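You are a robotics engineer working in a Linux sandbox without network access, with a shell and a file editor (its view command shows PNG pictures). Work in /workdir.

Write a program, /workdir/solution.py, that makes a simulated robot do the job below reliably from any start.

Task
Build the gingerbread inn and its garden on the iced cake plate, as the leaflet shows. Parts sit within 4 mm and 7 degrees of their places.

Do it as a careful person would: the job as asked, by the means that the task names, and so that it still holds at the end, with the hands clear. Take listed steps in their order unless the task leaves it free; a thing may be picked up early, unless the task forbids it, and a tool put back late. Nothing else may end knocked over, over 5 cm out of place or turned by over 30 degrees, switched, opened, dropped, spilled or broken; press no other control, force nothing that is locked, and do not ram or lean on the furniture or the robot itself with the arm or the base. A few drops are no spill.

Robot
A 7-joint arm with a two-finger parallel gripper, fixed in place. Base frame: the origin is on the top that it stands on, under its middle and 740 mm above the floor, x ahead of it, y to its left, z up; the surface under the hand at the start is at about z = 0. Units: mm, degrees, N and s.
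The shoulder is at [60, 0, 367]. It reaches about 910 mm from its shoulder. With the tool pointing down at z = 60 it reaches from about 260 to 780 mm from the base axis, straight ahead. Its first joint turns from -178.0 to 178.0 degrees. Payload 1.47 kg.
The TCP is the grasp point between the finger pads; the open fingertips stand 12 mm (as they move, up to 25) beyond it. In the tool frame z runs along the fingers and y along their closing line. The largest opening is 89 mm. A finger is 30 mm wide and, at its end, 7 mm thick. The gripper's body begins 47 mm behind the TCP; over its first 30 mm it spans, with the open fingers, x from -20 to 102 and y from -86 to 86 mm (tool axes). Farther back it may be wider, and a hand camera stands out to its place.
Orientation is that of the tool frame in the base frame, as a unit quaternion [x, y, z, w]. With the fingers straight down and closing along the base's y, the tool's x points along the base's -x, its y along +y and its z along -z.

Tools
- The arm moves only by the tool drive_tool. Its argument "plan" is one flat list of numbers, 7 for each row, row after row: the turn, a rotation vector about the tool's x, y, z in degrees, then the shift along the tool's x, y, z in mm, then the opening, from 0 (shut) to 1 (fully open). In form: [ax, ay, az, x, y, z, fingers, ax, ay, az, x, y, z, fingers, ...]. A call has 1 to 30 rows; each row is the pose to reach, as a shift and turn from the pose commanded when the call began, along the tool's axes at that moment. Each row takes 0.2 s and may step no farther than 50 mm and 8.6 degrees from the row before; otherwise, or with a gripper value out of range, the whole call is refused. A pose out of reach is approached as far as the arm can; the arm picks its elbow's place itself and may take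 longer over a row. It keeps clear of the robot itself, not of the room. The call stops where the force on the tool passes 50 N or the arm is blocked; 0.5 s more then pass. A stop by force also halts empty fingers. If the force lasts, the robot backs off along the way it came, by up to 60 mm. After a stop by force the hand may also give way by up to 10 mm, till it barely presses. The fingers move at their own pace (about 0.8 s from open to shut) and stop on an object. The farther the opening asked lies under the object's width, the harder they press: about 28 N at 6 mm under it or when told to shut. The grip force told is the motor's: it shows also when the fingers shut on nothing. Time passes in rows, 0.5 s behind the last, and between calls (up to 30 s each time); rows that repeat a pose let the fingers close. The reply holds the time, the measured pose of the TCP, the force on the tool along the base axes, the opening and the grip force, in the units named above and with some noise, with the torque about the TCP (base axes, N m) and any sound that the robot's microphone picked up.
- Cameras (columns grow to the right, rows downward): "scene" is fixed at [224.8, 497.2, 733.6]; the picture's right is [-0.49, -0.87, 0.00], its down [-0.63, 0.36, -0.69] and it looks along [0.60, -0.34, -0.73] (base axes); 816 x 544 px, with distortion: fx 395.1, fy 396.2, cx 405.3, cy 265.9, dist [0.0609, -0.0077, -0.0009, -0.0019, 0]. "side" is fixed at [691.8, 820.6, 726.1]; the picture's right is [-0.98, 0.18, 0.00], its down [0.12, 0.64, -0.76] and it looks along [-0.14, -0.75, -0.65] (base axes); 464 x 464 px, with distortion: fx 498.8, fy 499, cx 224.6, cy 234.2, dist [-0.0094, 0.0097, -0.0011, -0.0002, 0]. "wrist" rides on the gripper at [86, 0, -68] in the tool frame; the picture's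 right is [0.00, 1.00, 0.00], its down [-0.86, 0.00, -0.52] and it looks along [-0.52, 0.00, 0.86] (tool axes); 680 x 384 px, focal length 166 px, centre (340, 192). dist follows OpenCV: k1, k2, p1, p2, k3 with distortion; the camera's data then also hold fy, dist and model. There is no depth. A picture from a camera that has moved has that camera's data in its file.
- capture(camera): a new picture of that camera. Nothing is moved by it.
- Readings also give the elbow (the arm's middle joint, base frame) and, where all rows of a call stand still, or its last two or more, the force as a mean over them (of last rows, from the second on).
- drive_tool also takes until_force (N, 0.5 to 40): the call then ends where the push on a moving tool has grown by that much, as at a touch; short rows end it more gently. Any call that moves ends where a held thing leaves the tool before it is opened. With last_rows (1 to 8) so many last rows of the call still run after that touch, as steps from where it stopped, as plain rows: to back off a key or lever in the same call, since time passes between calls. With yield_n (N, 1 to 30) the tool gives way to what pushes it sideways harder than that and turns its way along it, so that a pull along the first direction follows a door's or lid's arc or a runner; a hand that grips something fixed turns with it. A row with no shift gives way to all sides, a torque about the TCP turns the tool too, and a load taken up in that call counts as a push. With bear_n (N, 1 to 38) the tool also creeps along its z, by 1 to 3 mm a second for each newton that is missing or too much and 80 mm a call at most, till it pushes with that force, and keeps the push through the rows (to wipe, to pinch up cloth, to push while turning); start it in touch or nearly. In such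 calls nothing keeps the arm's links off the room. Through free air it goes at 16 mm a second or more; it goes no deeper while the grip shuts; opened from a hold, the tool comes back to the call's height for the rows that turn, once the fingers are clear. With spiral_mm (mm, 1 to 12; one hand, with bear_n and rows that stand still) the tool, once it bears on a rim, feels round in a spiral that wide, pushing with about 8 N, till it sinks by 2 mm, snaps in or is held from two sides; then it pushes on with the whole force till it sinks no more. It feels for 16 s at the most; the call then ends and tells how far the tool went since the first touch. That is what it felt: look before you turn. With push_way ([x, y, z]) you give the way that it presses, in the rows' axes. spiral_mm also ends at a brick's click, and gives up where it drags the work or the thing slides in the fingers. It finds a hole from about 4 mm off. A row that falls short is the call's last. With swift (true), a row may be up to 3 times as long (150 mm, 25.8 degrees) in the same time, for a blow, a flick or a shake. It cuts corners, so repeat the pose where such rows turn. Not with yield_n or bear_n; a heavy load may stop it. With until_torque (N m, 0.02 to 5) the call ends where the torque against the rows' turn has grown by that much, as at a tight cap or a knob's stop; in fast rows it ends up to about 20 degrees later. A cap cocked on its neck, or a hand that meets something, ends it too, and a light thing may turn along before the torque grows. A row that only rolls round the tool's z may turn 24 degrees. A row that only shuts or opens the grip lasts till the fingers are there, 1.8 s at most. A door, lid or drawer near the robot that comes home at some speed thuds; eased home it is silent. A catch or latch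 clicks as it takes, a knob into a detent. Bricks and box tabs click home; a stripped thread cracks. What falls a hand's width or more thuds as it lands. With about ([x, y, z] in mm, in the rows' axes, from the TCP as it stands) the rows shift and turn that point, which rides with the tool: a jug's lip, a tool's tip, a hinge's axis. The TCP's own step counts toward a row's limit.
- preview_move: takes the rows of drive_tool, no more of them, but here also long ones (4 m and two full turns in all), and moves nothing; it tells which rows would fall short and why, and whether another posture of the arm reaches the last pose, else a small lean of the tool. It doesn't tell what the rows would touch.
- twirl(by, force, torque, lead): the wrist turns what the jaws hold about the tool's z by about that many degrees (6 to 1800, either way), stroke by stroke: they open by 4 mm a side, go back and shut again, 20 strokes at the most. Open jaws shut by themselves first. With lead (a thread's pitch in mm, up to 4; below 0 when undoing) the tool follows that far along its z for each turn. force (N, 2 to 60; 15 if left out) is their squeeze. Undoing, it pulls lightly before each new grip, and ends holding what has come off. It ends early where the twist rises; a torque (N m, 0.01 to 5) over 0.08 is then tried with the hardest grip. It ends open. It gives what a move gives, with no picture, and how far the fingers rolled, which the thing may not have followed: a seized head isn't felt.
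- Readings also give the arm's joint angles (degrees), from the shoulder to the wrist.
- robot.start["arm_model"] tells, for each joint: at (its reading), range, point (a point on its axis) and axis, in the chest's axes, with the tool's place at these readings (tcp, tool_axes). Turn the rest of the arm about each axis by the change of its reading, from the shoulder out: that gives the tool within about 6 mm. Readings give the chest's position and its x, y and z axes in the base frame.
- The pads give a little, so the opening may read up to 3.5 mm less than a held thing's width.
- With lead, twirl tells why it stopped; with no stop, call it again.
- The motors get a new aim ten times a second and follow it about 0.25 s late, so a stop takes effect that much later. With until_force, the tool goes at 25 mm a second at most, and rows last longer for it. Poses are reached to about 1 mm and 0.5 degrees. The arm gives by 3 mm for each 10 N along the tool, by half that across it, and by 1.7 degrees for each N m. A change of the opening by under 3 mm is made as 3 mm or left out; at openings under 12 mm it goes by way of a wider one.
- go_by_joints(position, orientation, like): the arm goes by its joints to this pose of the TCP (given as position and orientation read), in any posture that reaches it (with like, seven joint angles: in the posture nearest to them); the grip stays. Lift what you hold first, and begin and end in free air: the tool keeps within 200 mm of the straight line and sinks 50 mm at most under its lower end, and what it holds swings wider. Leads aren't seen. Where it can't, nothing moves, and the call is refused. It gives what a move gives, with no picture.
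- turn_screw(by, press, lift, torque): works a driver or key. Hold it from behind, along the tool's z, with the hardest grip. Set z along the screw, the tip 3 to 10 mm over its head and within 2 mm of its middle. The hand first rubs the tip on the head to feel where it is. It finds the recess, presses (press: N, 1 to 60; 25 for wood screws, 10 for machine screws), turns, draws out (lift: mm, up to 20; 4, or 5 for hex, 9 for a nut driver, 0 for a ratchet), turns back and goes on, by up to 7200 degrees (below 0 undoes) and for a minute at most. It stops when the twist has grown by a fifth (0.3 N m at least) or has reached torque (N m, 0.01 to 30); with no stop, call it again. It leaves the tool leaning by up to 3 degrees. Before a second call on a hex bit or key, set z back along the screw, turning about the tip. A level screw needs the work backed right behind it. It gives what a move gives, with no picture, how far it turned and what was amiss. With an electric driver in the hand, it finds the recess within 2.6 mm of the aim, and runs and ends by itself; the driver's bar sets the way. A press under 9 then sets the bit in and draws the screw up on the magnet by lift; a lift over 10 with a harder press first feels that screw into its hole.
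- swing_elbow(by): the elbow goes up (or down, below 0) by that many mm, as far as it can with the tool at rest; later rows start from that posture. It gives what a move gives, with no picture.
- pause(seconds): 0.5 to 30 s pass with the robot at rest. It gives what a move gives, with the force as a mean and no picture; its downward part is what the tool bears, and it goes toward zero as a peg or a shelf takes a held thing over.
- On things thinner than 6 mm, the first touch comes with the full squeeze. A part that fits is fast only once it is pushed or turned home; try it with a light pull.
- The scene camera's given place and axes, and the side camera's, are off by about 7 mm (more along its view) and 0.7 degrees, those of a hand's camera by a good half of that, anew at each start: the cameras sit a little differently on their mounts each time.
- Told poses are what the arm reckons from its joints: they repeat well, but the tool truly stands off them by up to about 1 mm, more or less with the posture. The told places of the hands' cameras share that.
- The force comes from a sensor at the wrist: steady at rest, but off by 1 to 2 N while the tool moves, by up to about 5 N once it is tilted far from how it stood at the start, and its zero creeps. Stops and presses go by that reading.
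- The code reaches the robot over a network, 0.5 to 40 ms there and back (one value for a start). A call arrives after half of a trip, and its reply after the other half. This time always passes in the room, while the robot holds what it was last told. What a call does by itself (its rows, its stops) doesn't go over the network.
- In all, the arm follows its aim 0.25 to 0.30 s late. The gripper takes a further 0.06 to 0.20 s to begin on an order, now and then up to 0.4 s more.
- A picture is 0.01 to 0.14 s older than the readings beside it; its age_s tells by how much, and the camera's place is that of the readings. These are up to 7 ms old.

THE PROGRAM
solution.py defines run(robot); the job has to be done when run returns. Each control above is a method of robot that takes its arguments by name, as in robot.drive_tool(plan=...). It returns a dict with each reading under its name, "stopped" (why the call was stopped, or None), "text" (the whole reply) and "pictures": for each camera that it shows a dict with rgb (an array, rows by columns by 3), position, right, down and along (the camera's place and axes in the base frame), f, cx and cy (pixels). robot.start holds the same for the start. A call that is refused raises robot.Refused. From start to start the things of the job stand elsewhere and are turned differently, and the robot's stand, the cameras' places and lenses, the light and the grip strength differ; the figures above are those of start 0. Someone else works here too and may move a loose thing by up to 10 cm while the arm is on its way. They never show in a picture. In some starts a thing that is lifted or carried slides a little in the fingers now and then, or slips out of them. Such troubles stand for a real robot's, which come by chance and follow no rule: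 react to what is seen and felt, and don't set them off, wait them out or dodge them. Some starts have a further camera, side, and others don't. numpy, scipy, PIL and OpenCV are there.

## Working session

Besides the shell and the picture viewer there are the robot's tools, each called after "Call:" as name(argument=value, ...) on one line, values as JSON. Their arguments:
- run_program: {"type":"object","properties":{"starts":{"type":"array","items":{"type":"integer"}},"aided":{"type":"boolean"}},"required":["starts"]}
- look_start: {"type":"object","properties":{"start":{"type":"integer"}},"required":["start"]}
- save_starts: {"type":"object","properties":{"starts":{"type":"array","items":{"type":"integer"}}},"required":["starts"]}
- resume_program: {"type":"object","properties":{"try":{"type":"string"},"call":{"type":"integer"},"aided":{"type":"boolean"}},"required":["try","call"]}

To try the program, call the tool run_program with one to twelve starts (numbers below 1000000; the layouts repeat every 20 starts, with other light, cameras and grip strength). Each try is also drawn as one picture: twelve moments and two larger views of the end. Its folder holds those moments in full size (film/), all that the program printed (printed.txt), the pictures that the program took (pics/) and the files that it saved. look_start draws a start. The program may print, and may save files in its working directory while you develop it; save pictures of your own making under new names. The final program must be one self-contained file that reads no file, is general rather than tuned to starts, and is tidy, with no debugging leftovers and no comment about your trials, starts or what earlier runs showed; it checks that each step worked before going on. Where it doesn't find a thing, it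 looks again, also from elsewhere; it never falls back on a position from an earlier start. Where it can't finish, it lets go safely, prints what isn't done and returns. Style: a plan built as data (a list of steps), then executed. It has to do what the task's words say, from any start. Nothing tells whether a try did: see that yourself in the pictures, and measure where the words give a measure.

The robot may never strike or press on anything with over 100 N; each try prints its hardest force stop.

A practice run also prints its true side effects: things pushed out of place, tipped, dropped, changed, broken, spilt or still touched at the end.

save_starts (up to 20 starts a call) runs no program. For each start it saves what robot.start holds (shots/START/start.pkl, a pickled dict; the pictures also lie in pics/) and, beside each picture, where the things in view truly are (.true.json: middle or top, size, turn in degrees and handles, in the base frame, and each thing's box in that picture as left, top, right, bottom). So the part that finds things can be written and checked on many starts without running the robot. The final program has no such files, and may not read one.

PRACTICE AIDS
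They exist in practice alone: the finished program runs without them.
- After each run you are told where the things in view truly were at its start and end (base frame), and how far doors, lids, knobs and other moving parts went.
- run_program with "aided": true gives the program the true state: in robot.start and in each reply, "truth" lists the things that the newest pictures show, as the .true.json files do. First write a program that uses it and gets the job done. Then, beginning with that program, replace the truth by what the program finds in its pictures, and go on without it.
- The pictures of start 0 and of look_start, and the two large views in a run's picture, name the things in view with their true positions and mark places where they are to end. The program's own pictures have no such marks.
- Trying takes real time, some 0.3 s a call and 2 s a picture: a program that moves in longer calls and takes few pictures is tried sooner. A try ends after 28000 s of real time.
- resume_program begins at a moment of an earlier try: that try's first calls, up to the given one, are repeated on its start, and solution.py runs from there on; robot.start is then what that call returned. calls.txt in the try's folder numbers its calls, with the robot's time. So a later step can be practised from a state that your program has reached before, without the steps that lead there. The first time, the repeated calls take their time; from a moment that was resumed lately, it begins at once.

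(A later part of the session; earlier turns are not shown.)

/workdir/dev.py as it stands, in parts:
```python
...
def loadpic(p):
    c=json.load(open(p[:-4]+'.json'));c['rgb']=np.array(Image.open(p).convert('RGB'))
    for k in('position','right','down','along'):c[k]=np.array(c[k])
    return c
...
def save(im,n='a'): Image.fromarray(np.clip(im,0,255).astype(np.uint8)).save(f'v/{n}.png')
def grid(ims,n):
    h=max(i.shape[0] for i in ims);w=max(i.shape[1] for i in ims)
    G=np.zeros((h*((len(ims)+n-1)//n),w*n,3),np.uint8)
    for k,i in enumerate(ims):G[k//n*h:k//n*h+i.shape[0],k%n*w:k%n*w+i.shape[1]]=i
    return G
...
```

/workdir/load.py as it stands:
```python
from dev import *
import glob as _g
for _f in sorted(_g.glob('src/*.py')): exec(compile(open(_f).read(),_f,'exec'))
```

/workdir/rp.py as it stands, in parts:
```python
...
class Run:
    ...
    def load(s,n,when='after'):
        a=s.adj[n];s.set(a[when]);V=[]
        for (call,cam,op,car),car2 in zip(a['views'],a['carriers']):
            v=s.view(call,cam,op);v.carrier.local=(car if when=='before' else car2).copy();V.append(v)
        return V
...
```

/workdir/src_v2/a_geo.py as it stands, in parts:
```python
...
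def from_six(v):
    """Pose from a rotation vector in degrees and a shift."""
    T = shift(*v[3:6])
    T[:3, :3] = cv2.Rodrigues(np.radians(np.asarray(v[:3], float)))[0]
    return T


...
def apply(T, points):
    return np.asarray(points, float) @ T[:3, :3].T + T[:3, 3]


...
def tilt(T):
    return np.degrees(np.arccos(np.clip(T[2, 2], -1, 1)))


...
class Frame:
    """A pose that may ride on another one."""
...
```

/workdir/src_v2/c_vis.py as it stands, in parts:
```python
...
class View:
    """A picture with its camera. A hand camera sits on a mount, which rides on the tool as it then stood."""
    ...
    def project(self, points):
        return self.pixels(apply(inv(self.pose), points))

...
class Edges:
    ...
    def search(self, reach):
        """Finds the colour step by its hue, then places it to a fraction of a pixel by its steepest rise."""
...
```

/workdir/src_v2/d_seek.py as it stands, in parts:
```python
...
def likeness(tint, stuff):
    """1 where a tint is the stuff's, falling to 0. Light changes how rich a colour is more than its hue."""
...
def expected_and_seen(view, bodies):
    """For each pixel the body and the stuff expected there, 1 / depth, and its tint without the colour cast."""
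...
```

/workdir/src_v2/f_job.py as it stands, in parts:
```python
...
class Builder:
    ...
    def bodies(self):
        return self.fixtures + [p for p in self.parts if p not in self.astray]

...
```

```bash
cd /workdir; export OMP_NUM_THREADS=1; python3 - <<'E'
from load import *
c=loadpic(glob.glob('runs/021_start25/pics/*wrist.png')[0]);v=View(c,Frame(MOUNT));T=v.carrier.local;print(T)
G=from_six([-9.4,0,179.8,-2.5,0,112])@inv(DOWN);p=T@inv(G);print(tilt(p),apply(p,(0,0,62.5)))
s=loadpic(glob.glob('runs/021_start25/pics/*scene.png')[0])
save(grid([c['rgb'],s['rgb']],2))
E
cat kin.py
```

```text
[[   0.44    0.9    -0.01  602.78]
 [   0.9    -0.44   -0.   -229.73]
 [  -0.     -0.     -1.    363.18]
 [   0.      0.      0.      1.  ]]
6.275405352275741 [ 601.32 -232.27  313.7 ]
import numpy as np,pickle,cv2
from scipy.spatial.transform import Rotation as _R
_M=pickle.load(open('/workdir/shots/0/start.pkl','rb'))['arm_model']
AT=np.array(_M['at']);RANGE=np.array(_M['range']);PT=np.array(_M['point'])+(0,0,367.2);AX=np.array(_M['axis']);AX=AX/np.linalg.norm(AX,axis=1)[:,None]
T0=np.eye(4);T0[:3,:3]=_R.from_matrix(np.array(_M['tool_axes']).T).as_matrix();T0[:3,3]=np.array(_M['tcp'])+(0,0,367.2)
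def fk(q,jac=False):
    T=np.eye(4);ax=[];pt=[]
    for a,p,d in zip(AX,PT,np.radians(np.asarray(q)-AT)):
        ax.append(T[:3,:3]@a);pt.append(T[:3,:3]@p+T[:3,3])
        E=np.eye(4);E[:3,:3]=cv2.Rodrigues(a*d)[0];E[:3,3]=p-E[:3,:3]@p;T=T@E
    T=T@T0
    if not jac: return T
    ax=np.array(ax);pt=np.array(pt)
    return T,np.r_[ax.T,np.cross(ax,T[:3,3]-pt).T/300],pt
def err(T,G): return np.r_[cv2.Rodrigues(G[:3,:3]@T[:3,:3].T)[0].ravel(),(G[:3,3]-T[:3,3])/300]
def ik(q,G,it=8,W=np.ones(7),damp=0.01):
    q=np.array(q,float)
    for _ in range(it):
        T,J,_p=fk(q,True);e=err(T,G)
        if abs(e).max()<3e-4:break
        w=W.copy()
        for _ in range(3):
            Jw=J*w;d=np.degrees(w*(Jw.T@np.linalg.solve(Jw@Jw.T+damp**2*np.eye(6),e)))
            d*=min(1,15/abs(d).max())
            bad=((q+d<RANGE[:,0])&(q<=RANGE[:,0]))|((q+d>RANGE[:,1])&(q>=RANGE[:,1]))
            if not bad.any():break
            w[bad]=0
        q=np.clip(q+d,RANGE[:,0],RANGE[:,1])
    return q
```

View /workdir/v/a.png

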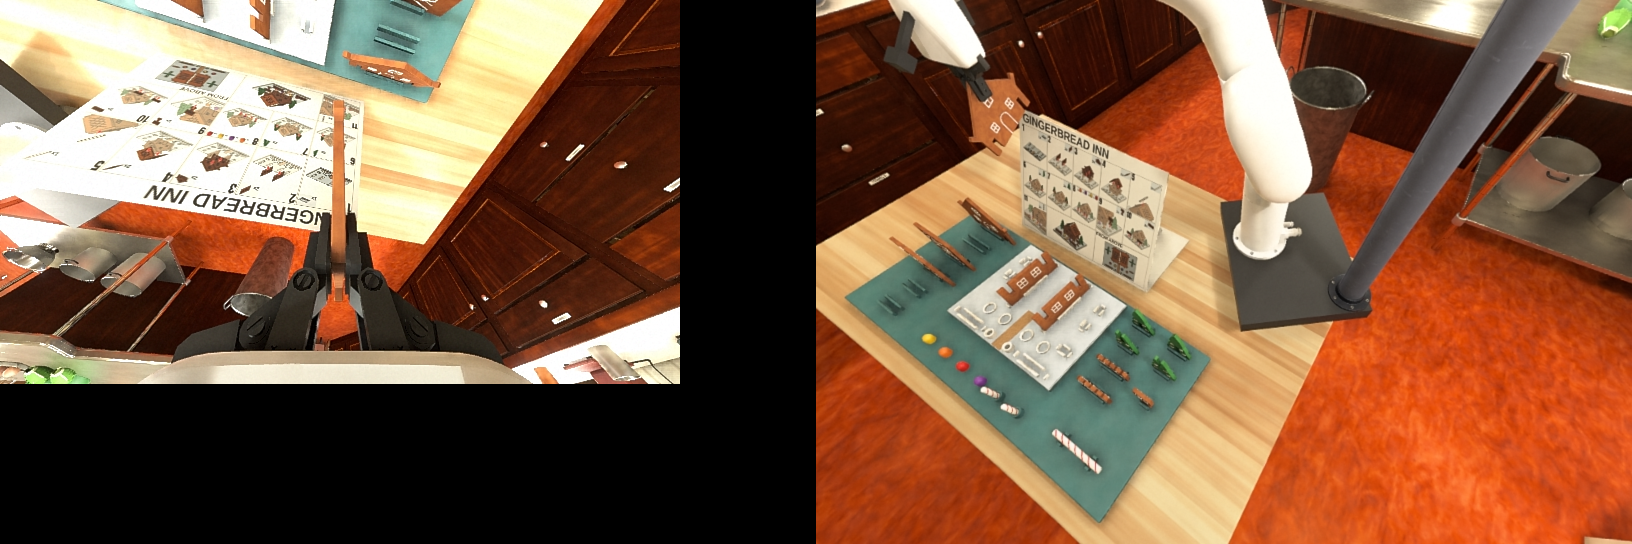

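```bash
cd /workdir; export OMP_NUM_THREADS=1; n=$(grep -n "pick stick" runs/018_start31/log.txt | head -1 | cut -d: -f1); sed -n "$n,+400p" runs/018_start31/log.txt | grep -v "drive\|DETOUR\|recognise\|search\|SITS\|plate \[" | head -50 | cut -c1-160; python3 st.py 01[78] 1 | tail -22 | cut -c1-900
```

```text
[344  648.8] pick stick#13 c0 tool[ 0.  -0.   0.  -0.   0.  56.7]
[347  657.1]   fit78 stick#13 [ 0.   0.  -0.   0.3  0.9  0. ] (27, 27) 0.1s
[347  657.1] doubt stick#14
[347  657.1] doubt stick#13
[347  657.1] !! TROUBLE in pick a part isn't where it was
[353  670.2]   fit79 stick#14 [-0.   0.  -0.   0.3 -0.  -0. ] (59, 59) 0.6s
[355  676.7]       truth-model: stick#14 [-29.   46.8   0. ] tilt 0/0 yaw -58
[357  681.8]       truth-model: stick#14 [-29.   46.8   0. ] tilt 0/0 yaw -58
[359  686.8]       truth-model: stick#14 [-29.   46.8   0. ] tilt 0/0 yaw -58
[359  686.8]   fit80 stick#14 [-0.  -0.   0.1 -0.3 -0.2 -0. ] (75, 82) 0.6s
[361  693.0]       truth-model: stick#14 [37.6 40.3  0. ] tilt 0/0 yaw 47
[363  698.1]       truth-model: stick#14 [37.6 40.3  0. ] tilt 0/0 yaw 47
[365  703.1]       truth-model: stick#14 [37.6 40.3  0. ] tilt 0/0 yaw 47
[365  703.1]   fit81 stick#13 [-0.  -0.   0.  -0.5  0.2 -0. ] (58, 60) 0.6s
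[371  719.4]   fit82 stick#13 [-0.  -0.   0.1 -0.3 -0.2 -0. ] (76, 81) 0.6s
[371  719.4] pick stick#13 c0 tool[ 0.  -0.   0.  -0.   0.  56.7]
[373  727.1]   fit83 stick#13 [-0.   0.  -0.   0.2  0.   0. ] (27, 27) 0.1s
[373  727.1] doubt stick#14
[373  727.1] !! TROUBLE in pick a part isn't where it was
[375  730.5]       truth-model: stick#14 [-54.6   0.4   0. ] tilt 0/0 yaw -0
[377  735.6]       truth-model: stick#14 [-54.6   0.4   0. ] tilt 0/0 yaw -0
[379  740.6]       truth-model: stick#14 [-54.6   0.4   0. ] tilt 0/0 yaw -0
[379  740.6]   fit84 stick#14 [-0.  -0.  -0.  -0.6 -0.2 -0. ] (62, 63) 0.6s
[385  757.1]   fit85 stick#14 [-0.  -0.  -0.  -0.4 -0.4 -0. ] (80, 81) 0.6s
[385  757.1] pick stick#13 c0 tool[ 0.  -0.   0.  -0.   0.  56.7]
[387  765.0]   fit86 stick#13 [-0.  -0.  -0.  -0.3  0.   0. ] (28, 28) 0.1s
[387  765.0] doubt stick#14
[387  765.0] doubt stick#13
[387  765.0] !! TROUBLE in pick a part isn't where it was
[393  778.3]   fit87 stick#14 [ 0.   0.  -0.   0.1 -0.2  0. ] (63, 63) 0.6s
[395  784.8]       truth-model: stick#14 [34.  43.4 -0. ] tilt 0/0 yaw 53
[397  789.9]       truth-model: stick#14 [34.  43.4 -0. ] tilt 0/0 yaw 53
[399  794.9]       truth-model: stick#14 [34.  43.4 -0. ] tilt 0/0 yaw 53
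[399  794.9]   fit88 stick#14 [ 0.  -0.  -0.  -0.1 -0.2 -0. ] (79, 81) 0.6s
[401  801.1]       truth-model: stick#14 [42.7 35.   0. ] tilt 0/0 yaw 40
[403  806.2]       truth-model: stick#14 [42.7 35.   0. ] tilt 0/0 yaw 40
[405  811.2]       truth-model: stick#14 [42.7 35.   0. ] tilt 0/0 yaw 40
[405  811.2]   fit89 stick#13 [ 0.   0.   0.  -0.  -0.1 -0. ] (60, 61) 0.5s
[411  826.6]   fit90 stick#13 [-0.   0.  -0.  -0.2  0.2 -0. ] (78, 81) 0.5s
[411  826.6] pick stick#13 c0 tool[ 0.  -0.   0.  -0.   0.  56.7]
[413  833.5]   fit91 stick#13 [ 0.   0.  -0.   0.2  0.1  0. ] (26, 27) 0.1s
[413  833.5] doubt stick#13
[413  833.5] !! TROUBLE in pick a part isn't where it was
[415  836.8]       truth-model: stick#14 [42.7 35.   0. ] tilt 0/0 yaw 40
[417  841.8]       truth-model: stick#14 [42.7 35.   0. ] tilt 0/0 yaw 40
[419  846.9]       truth-model: stick#14 [42.7 35.   0. ] tilt 0/0 yaw 40
[419  846.9]   fit92 stick#13 [ 0.  -0.   0.   0.2 -0.3 -0. ] (62, 62) 0.6s
[425  863.2]   fit93 stick#13 [-0.  -0.   0.1 -0.3  0.  -0. ] (79, 83) 0.6s
[425  863.2] pick stick#13 c0 tool[ 0.  -0.   0.  -0.   0.  56.7]
[427  870.4]   fit94 stick#13 [-0.  0. -0.  0.  0.  0.] (28, 28) 0.1s
start35 gable 3.0 3.3 2.9 2.9 2.8 ; gable 9.0 9.0 9.6 9.1 9.0 9.1 9.5 9.0 9.0 9.1 ; gable 29.6 0.4 ; purple gumdrop 2.7 2.4 2.1 1.0 ; yellow gumdrop 1.3 1.9 1.8 3.5 1.0
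start36 pointed fir 23.8 23.6 0.1 ; orange gumdrop 2.6 2.4 3.0 3.1 2.2 3.8 2.3 2.6 2.6 2.6 4.5 2.7 1.7 2.7 2.2 ; orange gumdrop 2.8 2.7 3.4 3.3 1.5 2.9 2.5 2.5 1.7 2.6 2.2 1.8 1.7 3.0 1.8 ; orange gumdrop 1.8 1.5 2.6 2.9 1.5 2.4 2.0 2.6 1.8 1.3 1.6 2.9 2.2 1.5 1.5
wall 30 share [0.82 0.83 0.85] hits [0.78 0.79 0.8 ] mm [1.2 1.2 1.7] deg [0.8 0.9 1.2]
gable 28 share [0.84 0.86 0.86] hits [0.82 0.85 0.92] mm [1.3 1.4 1.5] deg [0.6 0.6 0.6]
roof 28 share [0.66 0.67 0.68] hits [0.51 0.51 0.52] mm [1.4 1.5 1.6] deg [0.9 0.9 1. ]
ridge 14 share [2.01 2.11 2.34] hits [0.95 0.95 0.96] mm [1.7 2.  2.2] deg [0.4 0.4 0.4]
fir 56 share [0.73 0.74 0.75] hits [0.67 0.7  0.71] mm [1.4 1.4 1.6] deg [1.  1.  1.1]
gumdrop 56 share [0.7  0.71 0.71] hits [0.67 0.74 0.75] mm [1.4 1.5 1.6] deg [0.4 0.6 0.7]
sign 13 share [0.74 0.83 0.83] hits [0.77 0.79 0.8 ] mm [1.  1.1 1.3] deg [0.9 0.9 1. ]
fence 26 share [0.8  0.82 0.84] hits [0.57 0.59 0.6 ] mm [0.9 0.9 1.2] deg [1.1 1.2 1.6]
stick 28 share [0.08 0.21 0.57] hits [0.71 0.73 0.74] mm [0.8 0.9 1. ] deg [0.8 0.8 0.9]
wallF 31 share [0.5  0.52 0.63] hits [0.22 0.3  0.38] mm [1.3 1.5 2.7] deg [0.8 0.9 2.1]
roofF 28 share [0.69 0.72 0.74] hits [0.7  0.72 0.73] mm [2.3 2.5 2.9] deg [0.7 0.7 0.8]
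gableF 28 share [0.61 0.84 0.85] hits [0.57 0.62 0.75] mm [1.3 1.5 1.6] deg [1.  1.1 1.6]
firF 56 share [0.45 0.47 0.5 ] hits [0.71 0.72 0.73] mm [1.6 1.7 1.7] deg [1.4 1.5 1.7]
fenceF 26 share [0.63 0.68 0.7 ] hits [0.76 0.78 0.79] mm [1.8 2.2 2.5] deg [1.6 1.6 1.6]
signF 13 share [0.74 0.77 0.78] hits [0.82 0.82 0.86] mm [1.  1.3 1.7] deg [1.1 1.2 1.3]
stickF 26 share [0.56 0.6  1.17] hits [0.83 0.83 0.89] mm [1.  1.1 1.2] deg [0.7 1.  1.2]
ridgeF 14 share [1.59 1.64 1.74] hits [0.86 0.87 0.87] mm [3.1 3.1 3.7] deg [1.  1.1 1.2]
gumdropF 56 share [0.63 0.64 0.65] hits [0.84 0.84 0.86] mm [1.7 1.9 2.1] deg [0.7 0.7 0.7]
{'wal*': [0.86, 0.87, 0.9], 'wal': [0.79, 0.81, 0.84], 'roo': [0.73, 0.74, 0.74], 'yel': [0.62, 0.63, 0.63], 'gab': [0.84, 0.85, 0.87], 'gab*': [0.87, 0.88, 0.88], 'roo*': [0.8, 0.85, 0.85], 'spl': [0.63, 0.66, 0.72], 'fen': [0.4, 0.41, 0.5], 'sig': [0.74, 0.77, 0.78], 'rid*': [1.56, 1.9, 2.31], 'roo+': [0.76, 0.76, 0.77], 'spl*': [0.82, 0.84, 0.84], 'poi': [0.32, 0.35, 0.35], 'poi*': [0.84, 0.87, 0.88], 'spl+': [0.54, 0.55, 0.57], 'wal+': [0.38, 0.73, 0.74], 'gab+': [0.77, 0.86, 0.88], 'poi+': [0.54, 0.66, 0.68], 'ora*': [0.71, 0.73, 0.74], 'red': [0.62, 0.67, 0.68], 'pur': [0.64, 0.7, 0.7], 'ora+': [0.27, 0.41, 0.45], 'pur*': [0.75, 0.77, 0.77], 'yel*': [0.72, 0.73, 0.76], 'red*': [0.78, 0.79, 0.82], 'pur+': [0.69, 0.7, 0.71], 'sig*': [0.83, 0.83, 0.83], 'fen*': [0.85, 0.85, 0.86], 'sig+': [0.66, 0.67, 0.7], 'sti': [0.25, 0.71, 1.25], 'fen+': [0.63, 0.66, 0.67], 'sti*': [0.36, 0.51, 0.
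{'wal*': [0.92, 0.92], 'gab*': [0.91, 0.92], 'roo*': [0.73, 0.91], 'rid*': [0.97, 0.97], 'spl*': [0.72, 0.79], 'poi*': [0.71, 0.72], 'ora*': [1.0, 1.0], 'pur*': [0.97, 1.0], 'yel*': [0.9, 0.93], 'red*': [0.69, 0.72], 'sig*': [0.66, 0.79], 'fen*': [0.71, 0.73], 'sti*': [0.89, 0.9]}
```

```bash
cd /workdir; export OMP_NUM_THREADS=1; cat > mi.py <<'E'
from rp import *
import re
ims=[]
for d in sorted(glob.glob('runs/01[78]*')):
    R=Run(d[5:]);out=[];L=[l for l in open(d+'/log.txt') if re.search(r'fit\d+ .*(stick|ridge)#',l)]
    for l in L[:3]+L[-5:]:
        n=int(re.search(r'fit(\d+)',l)[1]);p=R.F[re.search(r'(stick|ridge)#\d+',l)[0]];V=R.load(n);B=R.b.bodies();T=[]
        for v in V:
            lab,_,_,t=expected_and_seen(v,B);T.append(t[lab==B.index(p)])
        T=np.vstack(T);red=T[:,0]+0.6*T[:,1]
        out.append(f"{p.name[0]}{'+'*(p.parent is R.b.plate)} {np.mean(likeness(T,'stripe')>.05):.2f} {np.mean(red-np.quantile(red,.3)>.1):.2f} {np.mean(np.maximum(likeness(T,'mint'),likeness(T,'stripe'))>.05):.2f}")
        if d.endswith('31'):
            u,w=v.project(apply(p.pose,p.middle)).astype(int);ims.append(cv2.resize(v.rgb[max(w-40,0):w+40,u-40:u+40],None,fx=5,fy=5))
    print(d[-2:],' | '.join(out))
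save(grid(ims,4))
E
python3 mi.py
```

```text
24 r 0.26 0.28 0.98 | r+ 0.26 0.29 0.97 | s 0.19 0.26 0.93 | s 0.15 0.24 0.91 | s+ 0.25 0.27 0.93 | s+ 0.30 0.19 0.98 | s+ 0.29 0.18 0.96 | r+ 0.18 0.27 0.91
30 r 0.15 0.21 0.99 | r+ 0.23 0.23 0.99 | s 0.17 0.19 0.97 | s+ 0.02 0.10 0.80 | s+ 0.17 0.21 0.89 | s+ 0.18 0.11 0.94 | s+ 0.10 0.09 0.88 | r+ 0.23 0.28 0.94
32 
37 r 0.23 0.22 1.00 | r+ 0.27 0.23 0.98 | s 0.07 0.15 0.88 | s 0.07 0.14 0.81 | s+ 0.12 0.10 0.83 | s+ 0.19 0.07 0.93 | s+ 0.20 0.10 0.94 | r+ 0.23 0.29 0.96
38 r 0.19 0.20 1.00 | r 0.13 0.19 1.00 | r 0.19 0.25 0.98 | s 0.13 0.19 0.91 | s+ 0.09 0.12 0.91 | s+ 0.20 0.15 0.99 | s+ 0.14 0.09 0.97 | r+ 0.18 0.29 0.92
39 r 0.27 0.27 0.99 | r+ 0.26 0.29 0.98 | s 0.19 0.26 0.91 | s 0.18 0.24 0.93 | s+ 0.16 0.23 0.87 | s+ 0.25 0.21 0.98 | s+ 0.25 0.18 0.93 | r+ 0.18 0.28 0.89
22 r 0.29 0.28 1.00 | r+ 0.24 0.23 0.96 | s 0.04 0.16 0.76 | s 0.07 0.19 0.80 | s+ 0.16 0.13 0.91 | s+ 0.16 0.05 0.97 | s+ 0.14 0.04 0.90 | r+ 0.19 0.26 0.92
23 r 0.27 0.29 0.97 | r+ 0.27 0.29 0.98 | s 0.20 0.27 0.91 | s 0.22 0.32 0.91 | s+ 0.19 0.31 0.85 | s+ 0.25 0.19 0.90 | s+ 0.26 0.22 0.91 | r+ 0.15 0.28 0.91
25 
26 r 0.26 0.27 0.99 | r+ 0.28 0.28 1.00 | s 0.15 0.25 0.91 | s 0.12 0.23 0.86 | s+ 0.25 0.26 0.93 | s+ 0.27 0.20 0.94 | s+ 0.22 0.23 0.92 | r+ 0.18 0.27 0.92
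27 r 0.27 0.25 1.00 | r+ 0.29 0.25 0.99 | s 0.20 0.28 0.88 | s 0.11 0.23 0.80 | s+ 0.10 0.15 0.83 | s+ 0.26 0.13 0.95 | s+ 0.25 0.15 0.96 | r+ 0.17 0.24 0.90
28 r 0.24 0.27 1.00 | r+ 0.24 0.24 1.00 | s 0.13 0.17 0.94 | s 0.10 0.17 0.94 | s+ 0.10 0.21 0.81 | s+ 0.10 0.04 0.97 | s+ 0.13 0.10 0.97 | r+ 0.21 0.26 0.94
31 r 0.18 0.21 1.00 | r+ 0.16 0.20 1.00 | s 0.02 0.03 0.97 | s+ 0.01 0.05 0.88 | s+ 0.16 0.15 0.94 | s+ 0.04 0.01 1.00 | s+ 0.04 0.00 0.98 | r+ 0.19 0.20 0.97
32 r 0.12 0.16 0.97 | r+ 0.17 0.20 0.97 | s 0.20 0.25 0.96 | s 0.12 0.20 0.91 | s+ 0.07 0.25 0.77 | s+ 0.19 0.16 0.97 | s+ 0.22 0.20 0.91 | r+ 0.16 0.19 0.94
35 r 0.25 0.24 1.00 | r+ 0.22 0.18 1.00 | r+ 0.18 0.20 0.95 | r 0.25 0.24 1.00 | r+ 0.22 0.18 1.00 | r+ 0.18 0.20 0.95
36 r 0.23 0.25 0.99 | r+ 0.18 0.23 1.00 | s 0.21 0.23 0.99 | s 0.18 0.20 0.97 | s+ 0.03 0.17 0.83 | s+ 0.13 0.18 0.98 | s+ 0.11 0.15 0.94 | r+ 0.19 0.26 0.94
```

View /workdir/v/a.png

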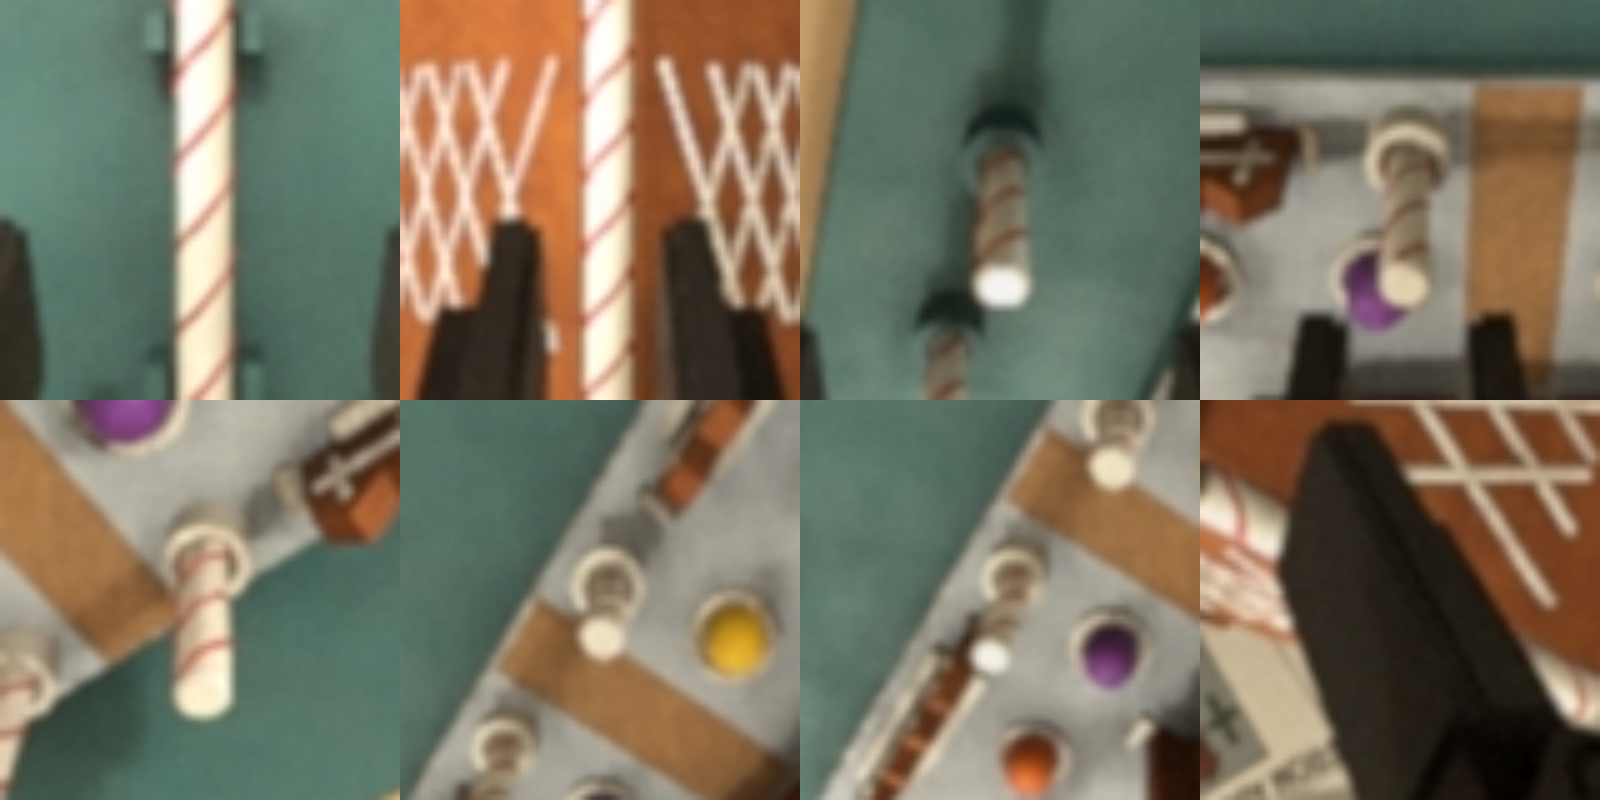

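```bash
cd /workdir; for d in runs/018*; do awk '/\] pick .*fir/{f=1} /SHARES/{if(f)g=1;next} /\] put/{if(g)printf " | ";f=0;g=0} g&&/drive n1 /{match($0,/w [0-9.]+ g [0-9.]+/); s=substr($0,RSTART,RLENGTH); split(s,a," "); if(a[2]<10) printf "%s/%s ",a[2],a[4]} END{print ""}' $d/log.txt; done; cat runs/008*/printed.txt | cut -c1-200 | head -40
```

```text
8.6/0.1 8.2/3.8  | 8.2/0.3 8.2/0.1 8.2/0.1 8.2/3.6  | 8.2/0.1 8.2/0.1 8.6/0.2 8.2/3.3  | 8.2/1.9 8.2/0.3 8.2/0.0 8.2/0.1 8.2/3.6  | 
8.0/3.3  | 8.0/0.1 8.0/0.0 8.5/0.1 8.0/3.9  | 8.0/0.2 8.0/0.0 8.0/0.0 8.0/3.9  | 8.0/0.8 8.0/0.3 8.0/0.0 8.0/0.0 8.0/4.2  | 

7.9/2.3 7.9/0.0 7.9/0.2 7.9/3.6  | 7.9/0.3 7.9/0.0 7.9/3.3  | 7.9/0.2 7.9/0.1 7.9/3.7  | 7.9/0.6 7.9/0.1 7.9/0.0 7.9/2.8  | 
8.1/2.0 8.1/0.1 8.1/0.0 8.1/3.5  | 8.1/0.3 8.1/0.0 8.1/3.3  | 8.1/0.2 8.1/0.1 8.1/3.1  | 8.1/0.7 8.1/0.4 8.1/0.1 8.1/3.2  | 
8.0/3.3  | 8.0/0.1 8.0/0.1 8.4/0.1 8.0/3.7  | 8.0/0.1 8.0/0.1 8.0/0.0 8.0/3.7  | 8.0/1.0 8.0/0.1 8.0/0.1 8.0/0.1 8.0/3.9  | 
8.0/2.8  | 8.0/0.3 8.0/0.0 8.0/4.5  | 8.0/0.3 8.0/0.1 8.0/0.1 8.0/3.6  | 8.0/1.4 8.0/0.6 8.0/0.0 8.0/0.0 8.0/3.6  | 
8.1/3.0  | 8.1/0.1 8.1/0.0 8.4/0.1 8.1/3.7  | 8.1/0.7 8.1/0.1 8.1/4.2  | 8.1/0.6 8.1/0.2 8.1/0.2 8.1/0.1 8.1/3.6  | 
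8.1/2.7  | 8.1/0.5 8.1/0.1 8.1/3.8  | 8.1/0.6 8.1/0.1 8.1/0.1 8.1/3.6  | 8.1/1.2 8.1/0.1 8.1/0.0 8.1/4.0  | 
7.9/0.7 7.9/0.0 7.9/0.0 7.9/3.5  | 7.9/0.2 7.9/0.0 7.9/3.4  | 7.9/0.5 7.9/0.1 7.9/3.4  | 7.9/1.3 7.9/0.0 7.9/0.1 7.9/4.2  | 
```

```bash
cd /workdir && cat mk.sh && wc -l src/*.py && cat src/a_geo.py src/b_kit.py
```

```text
#!/bin/bash
cd /workdir
if [ "$1" = final ]; then cat src/*.py > solution.py; else cat src/*.py dbg.py > solution.py; fi
python3 -m py_compile solution.py && wc -l solution.py
  127 src/a_geo.py
  169 src/b_kit.py
  336 src/c_vis.py
  249 src/d_plan.py
  142 src/d_seek.py
  125 src/e_arm.py
  425 src/f_job.py
 1573 total
import collections
import functools
import itertools

import cv2
import numpy as np
from scipy.spatial.transform import Rotation

# ---------------------------------------------------------------- poses

inv = np.linalg.inv
norm = np.linalg.norm
UP = np.array([0.0, 0.0, 1.0])


def shift(x=0.0, y=0.0, z=0.0):
    T = np.eye(4)
    T[:3, 3] = x, y, z
    return T


def turn(axis, degrees):
    i, j = {"x": (1, 2), "y": (2, 0), "z": (0, 1)}[axis]
    c, s = np.cos(np.radians(degrees)), np.sin(np.radians(degrees))
    T = np.eye(4)
    T[i, i], T[i, j], T[j, i], T[j, j] = c, -s, s, c
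    return T


def from_six(v):
    """Pose from a rotation vector in degrees and a shift."""
    T = shift(*v[3:6])
    T[:3, :3] = cv2.Rodrigues(np.radians(np.asarray(v[:3], float)))[0]
    return T


def to_six(T):
    return np.r_[np.degrees(Rotation.from_matrix(T[:3, :3]).as_rotvec()), T[:3, 3]]


def apply(T, points):
    return np.asarray(points, float) @ T[:3, :3].T + T[:3, 3]


def apart(A, B):
    """Distance (mm) and angle (degrees) between two poses."""
    v = to_six(inv(A) @ B)
    return norm(v[3:]), norm(v[:3])


def blend(A, B, share):
    return A @ from_six(to_six(inv(A) @ B) * share)


def heading(v):
    return np.degrees(np.arctan2(v[1], v[0]))


def tilt(T):
    return np.degrees(np.arccos(np.clip(T[2, 2], -1, 1)))


# ---------------------------------------------------------------- solids


class Shape:
    """A closed solid with flat faces, wound anticlockwise as seen from outside."""

    def __init__(self, points, faces):
        self.points = np.array(points, float)
        self.faces = [np.array(f) for f in faces]
        normals = [np.cross(p, np.roll(p, -1, 0)).sum(0) for p in (self.points[f] for f in self.faces)]
        self.normals = np.array([n / max(norm(n), 1e-9) for n in normals])
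        self.anchors = np.array([self.points[f[0]] for f in self.faces])
        owner = {(f[i - 1], f[i]): k for k, f in enumerate(self.faces) for i in range(len(f))}
        self.edges = np.array([(a, b, k, owner[b, a]) for (a, b), k in owner.items() if a < b])
        self.creased = (self.normals[self.edges[:, 2]] * self.normals[self.edges[:, 3]]).sum(1) < 0.85


def slab(outline, y0, y1):
    """An outline in x and z, drawn out from y0 to y1."""
    o = np.array(outline, float)
    if (o[:, 0] * np.roll(o[:, 1], -1) - o[:, 1] * np.roll(o[:, 0], -1)).sum() < 0:
        o = o[::-1]
    n = len(o)
    points = [(x, y, z) for y in (y0, y1) for x, z in o]
    sides = [(i, n + i, n + (i + 1) % n, (i + 1) % n) for i in range(n)]
    return Shape(points, [range(n), range(2 * n - 1, n - 1, -1)] + sides)


def box(x0, x1, y0, y1, z0, z1):
    return slab([(x0, z0), (x1, z0), (x1, z1), (x0, z1)], y0, y1)


def lathe(profile, n=20):
    """A profile of radii and heights, turned about z."""
    a = np.arange(n) * 2 * np.pi / n
    points = [(r * np.cos(t), r * np.sin(t), z) for r, z in profile for t in a]
    last = (len(profile) - 1) * n
    sides = [(k + i, k + (i + 1) % n, k + n + (i + 1) % n, k + n + i) for k in range(0, last, n) for i in range(n)]
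    return Shape(points, [range(n - 1, -1, -1), range(last, last + n)] + sides)


def mirrored(half):
    return list(half) + [(-x, z) for x, z in reversed(half) if x > 0]


class Frame:
    """A pose that may ride on another one."""

    def __init__(self, local, parent=None):
        self.local, self.parent = local, parent

    @property
    def pose(self):
        return self.local if self.parent is None else self.parent.pose @ self.local

    def put(self, pose, parent):
        self.local, self.parent = inv(parent.pose) @ pose, parent


class Body(Frame):
    """A solid at a pose, and what it is made of."""

    def __init__(self, name, shape, stuff, parent, local=np.eye(4)):
        super().__init__(local, parent)
        self.name, self.shape, self.stuff = name, shape, stuff


# ---------------------------------------------------------------- the kit
# The work frame lies on the table under the middle of the serving board's plate: x along the board
# from the house panels to the firs, y toward the leaflet, z up. A part's own frame has its origin
# under the middle of its foot, z up and y through its thickness.

BOARD_TOP, ICING_TOP = 14.0, 30.0
FIR_SIDE = [(30, 0), (30, 11), (18.4, 30.5), (24.5, 30.5), (13.6, 53.5), (18.7, 53.5), (10.4, 76)]
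OUTLINES = {
    "wall": mirrored([(65, 0), (65, 60), (51.5, 60), (50, 57), (50, 29.5), (40, 29.5), (40, 57), (38.5, 60)]),
    "gable": mirrored([(48.5, 0), (50, 3), (50, 30.5), (60, 30.5), (60, 3), (61.5, 0), (75, 0), (75, 48.3),
                       (88.8, 64.5), (82.2, 70), (75.2, 61.4), (0, 125)]),
    "roof": mirrored([(62.5, 0), (62.5, 96)]),
    "split fir": mirrored(FIR_SIDE + [(6.5, 76), (5, 73), (5, 37.5)]),
    "pointed fir": mirrored([(5, 38), (5, 3), (6.5, 0)] + FIR_SIDE + [(0, 92)]),
    "fence": mirrored([(40, 0), (40, 28), (32, 36), (24, 28), (16, 36), (8, 28), (0, 36)]),
    "sign": mirrored([(12, 0), (12, 11), (5.2, 21.5), (5.2, 35.5), (21, 35.5), (21, 61)]),
}
PROFILES = {
    "gumdrop": [(9, 0), (9, 11), (8.1, 15.4), (5.8, 19), (2.7, 20.9)],
    "stick": [(4.5, 0), (4.5, 60)],
    "ridge": [(5, -57), (5, 57)],
}
SHAPES = {kind: slab(outline, -4, 4) for kind, outline in OUTLINES.items()}
SHAPES.update({kind: lathe(profile) for kind, profile in PROFILES.items()})
SHAPES["ridge"] = Shape(apply(turn("y", 90), SHAPES["ridge"].points), SHAPES["ridge"].faces)
WIDTHS = dict(dict.fromkeys(OUTLINES, 8.0), gumdrop=18.0, stick=9.0, ridge=10.0)
ROUND = ("gumdrop", "stick")

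# What the kit holds: kind, stuff, half the length of its holder on the board, and the holders' places.
CONTENTS = [
    ("wall", "biscuit", 30, [(-280, -166), (-280, -114)]),
    ("roof", "biscuit", 30, [(-280, -62), (-280, -10)]),
    ("gable", "biscuit", 30, [(-280, 42), (-280, 94)]),
    ("split fir", "fir", 20, [(225, 42), (325, 42)]),
    ("pointed fir", "fir", 25, [(225, 94), (325, 94)]),
    ("fence", "biscuit", 30, [(235, -62), (235, -10)]),
    ("sign", "biscuit", 12, [(335, -24)]),
    ("stick", "mint", 0, [(85, -170), (140, -170)]),
    ("ridge", "mint", 0, [(285, -155)]),
    ("gumdrop", "yellow", 0, [(-135, -170)]),
    ("gumdrop", "orange", 0, [(-80, -170)]),
    ("gumdrop", "red", 0, [(-25, -170)]),
    ("gumdrop", "purple", 0, [(30, -170)]),
]

HOUSE_Y, EAVE_X, EAVE_Z, PITCH, RIDGE_Z = 35.5, 75.2, 91.4, 40.2, 158.7


def on_plate(x, y, yaw=0.0):
    return shift(x, y, ICING_TOP) @ turn("z", yaw)


def on_slope(side):
    """Where a roof lies on the gables, its foot against their lips."""
    return (shift(0, HOUSE_Y, 0) @ turn("z", 90 - 90 * side) @ shift(EAVE_X, 0, EAVE_Z)
            @ turn("y", PITCH - 90) @ shift(4, 0, 0) @ turn("z", 90))


# The leaflet's steps in their order: number, kind, stuff and the places on the plate.
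LEAFLET = [
    (2, "wall", "biscuit", [on_plate(55, HOUSE_Y, 90), on_plate(-55, HOUSE_Y, 90)]),
    (3, "gable", "biscuit", [on_plate(0, HOUSE_Y + 45), on_plate(0, HOUSE_Y - 45)]),
    (4, "roof", "biscuit", [on_slope(1), on_slope(-1)]),
    (5, "ridge", "mint", [shift(0, HOUSE_Y, RIDGE_Z) @ turn("z", 90)]),
    (6, "split fir", "fir", [on_plate(-122, 45.5, 90), on_plate(122, 45.5, 90)]),
    (7, "pointed fir", "fir", [on_plate(-122, 45.5), on_plate(122, 45.5)]),
    (8, "gumdrop", "orange", [on_plate(85, -57.5)]),
    (8, "gumdrop", "purple", [on_plate(35, -57.5)]),
    (8, "gumdrop", "yellow", [on_plate(-35, -57.5)]),
    (8, "gumdrop", "red", [on_plate(-85, -57.5)]),
    (9, "sign", "biscuit", [on_plate(128, -39.5)]),
    (10, "fence", "biscuit", [on_plate(-95, -95.5), on_plate(95, -95.5)]),
    (11, "stick", "mint", [on_plate(-28, -95.5), on_plate(28, -95.5)]),
]


def plate_solids(plate):
    """The plate with its path and the icing rails, stops and rings that take the parts."""
    solids = [Body("drum", box(-160, 160, -112, 112, BOARD_TOP, 28), "other", plate),
              Body("plate", box(-159, 159, -111, 111, 28, ICING_TOP), "icing", plate),
              Body("path", box(-13, 13, -111, -15.6, ICING_TOP, ICING_TOP + 0.3), "path", plate)]

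    def rails(T, gap, thick, high, start, end):
        shape = slab([(gap, 0), (gap + thick, 0), (gap + thick, high), (gap + 2, high), (gap, high - 2.8)], start, end)
        solids.extend(Body("rail", shape, "icing", plate, T @ turn("z", a)) for a in (0, 180))

    def seat(T, spans, half):
        for start, end in spans:
            rails(T @ turn("z", 90), 4.7, 5.3, 8.7, start, end)
        rails(T, half + 1.1, 4.6, 7.7, -5.7, 5.7)

    ring = lathe([(13.4, 0), (13.4, 5), (11.1, 5), (9.6, 3), (9.6, 0.1)])
    socket = lathe([(9.6, 0), (9.6, 13.2), (7.2, 13.2), (5, 9.2), (5, 0.1)])
    for _, kind, _, places in LEAFLET:
        for T in places:
            if kind in ("gumdrop", "stick"):
                solids.append(Body("rail", ring if kind == "gumdrop" else socket, "icing", plate, T))
            spans = {"wall": [(-32.5, 32.5)], "split fir": [(12.4, 27.7), (-27.7, -12.4)],
                     "fence": [(-29.7, 29.7)], "sign": [(-9.8, 9.8)]}.get(kind)
            if spans:
                seat(T, spans, max(x for x, z in OUTLINES[kind] if z == 0))
    return solids


def board_solids(board):
    """The table, the board and the holders on it."""
    solids = [Body("table", box(-430, 430, -235, 135, -5, 0), "wood", board),
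              Body("board", box(-390, 390, -210, 119.5, 0, BOARD_TOP), "board", board)]
    for kind, _, half, places in CONTENTS:
        for x, y in places:
            T = shift(x, y, BOARD_TOP)
            shapes = []
            if half:
                shapes = [box(-half, half, 6, 10.7, 0, 12), box(-half, half, -10.7, -6, 0, 12)]
            elif kind == "stick":
                shapes = [lathe([(9.5, 0), (9.5, 12)])]
            elif kind == "ridge":
                shapes = [box(a - 4, a + 4, b, b + 5, 0, 16) for a in (-35, 35) for b in (-10.5, 5.5)]
            solids += [Body("holder", shape, "board", board, T) for shape in shapes]
    return solids


class Part(Body):
    """A piece of the kit. It rides on the board, the hand or the plate; home is where the kit keeps it."""

    def __init__(self, kind, stuff, board, home):
        super().__init__(stuff + " gumdrop" if kind == "gumdrop" else kind, SHAPES[kind], stuff, board, home)
        self.kind, self.home, self.width = kind, home, WIDTHS[kind]
        self.middle = (self.shape.points.min(0) + self.shape.points.max(0)) / 2


def kit_parts(board):
    return [Part(kind, stuff, board, shift(x, y, 29.5 if kind == "ridge" else BOARD_TOP))
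            for kind, stuff, _, places in CONTENTS for x, y in places]


# ---------------------------------------------------------------- the hand

OPEN = 88.9
MOUNT = shift(85.92, -0.44, -68.35) @ turn("y", -31.14) @ turn("z", 90)


def fingertip(opening):
    """How far the fingertips stand beyond the TCP; they swing on links."""
    return np.sqrt(55.0 ** 2 - (opening / 2 - 10) ** 2) - 30.3


def hand_boxes(opening, shut=OPEN):
    """The hand as boxes in the tool frame: x, y and z limits, and the room that each should keep. They take in
    what the pads sweep as they close from the opening to shut."""
    y, tip = opening / 2, fingertip(opening)
    finger = [(-15, 15, min(y, shut / 2), y + 6.3, tip - 40, tip, 1.0), (-10, 10, y, y + 12.4, tip - 40, tip - 12, 1.5),
              (-15, 15, y, y + 17, tip - 54, tip - 39, 3.0), (-13, 13, y, y + 32, tip - 70, tip - 52, 3.0),
              (-13, 13, y, y + 45, tip - 75, tip - 57, 2.0)]
    boxes = finger + [(x0, x1, -y1, -y0, z0, z1, room) for x0, x1, y0, y1, z0, z1, room in finger]
    return np.array(boxes + [(-20, 20, -62, 62, -80, -45, 5), (-40, 40, -62, 62, -150, -77, 6),
                             (20, 107, -18, 18, -128, -54, 6), (-56, -30, -19, 19, -118, -79, 5),
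                             (-48, 48, -48, 48, -290, -150, 12)], float)


def hand_solids(hand, opening):
    """The hand as its own camera sees it."""
    y, tip = opening / 2, fingertip(opening)
    shapes = [("finger", box(-15, 15, y, y + 6, tip - 38, tip)), ("other", box(-10, 10, y + 3, y + 13.5, tip - 40, tip - 10.5)),
              ("other", box(-16, 17, y - 0.5, y + 45, -70, tip - 36))]
    return ([Body("hand", shape, stuff, hand, turn("z", a)) for a in (0, 180) for stuff, shape in shapes]
            + [Body("hand", box(-20, 17, -80, 80, -80, -41), "other", hand)])
```

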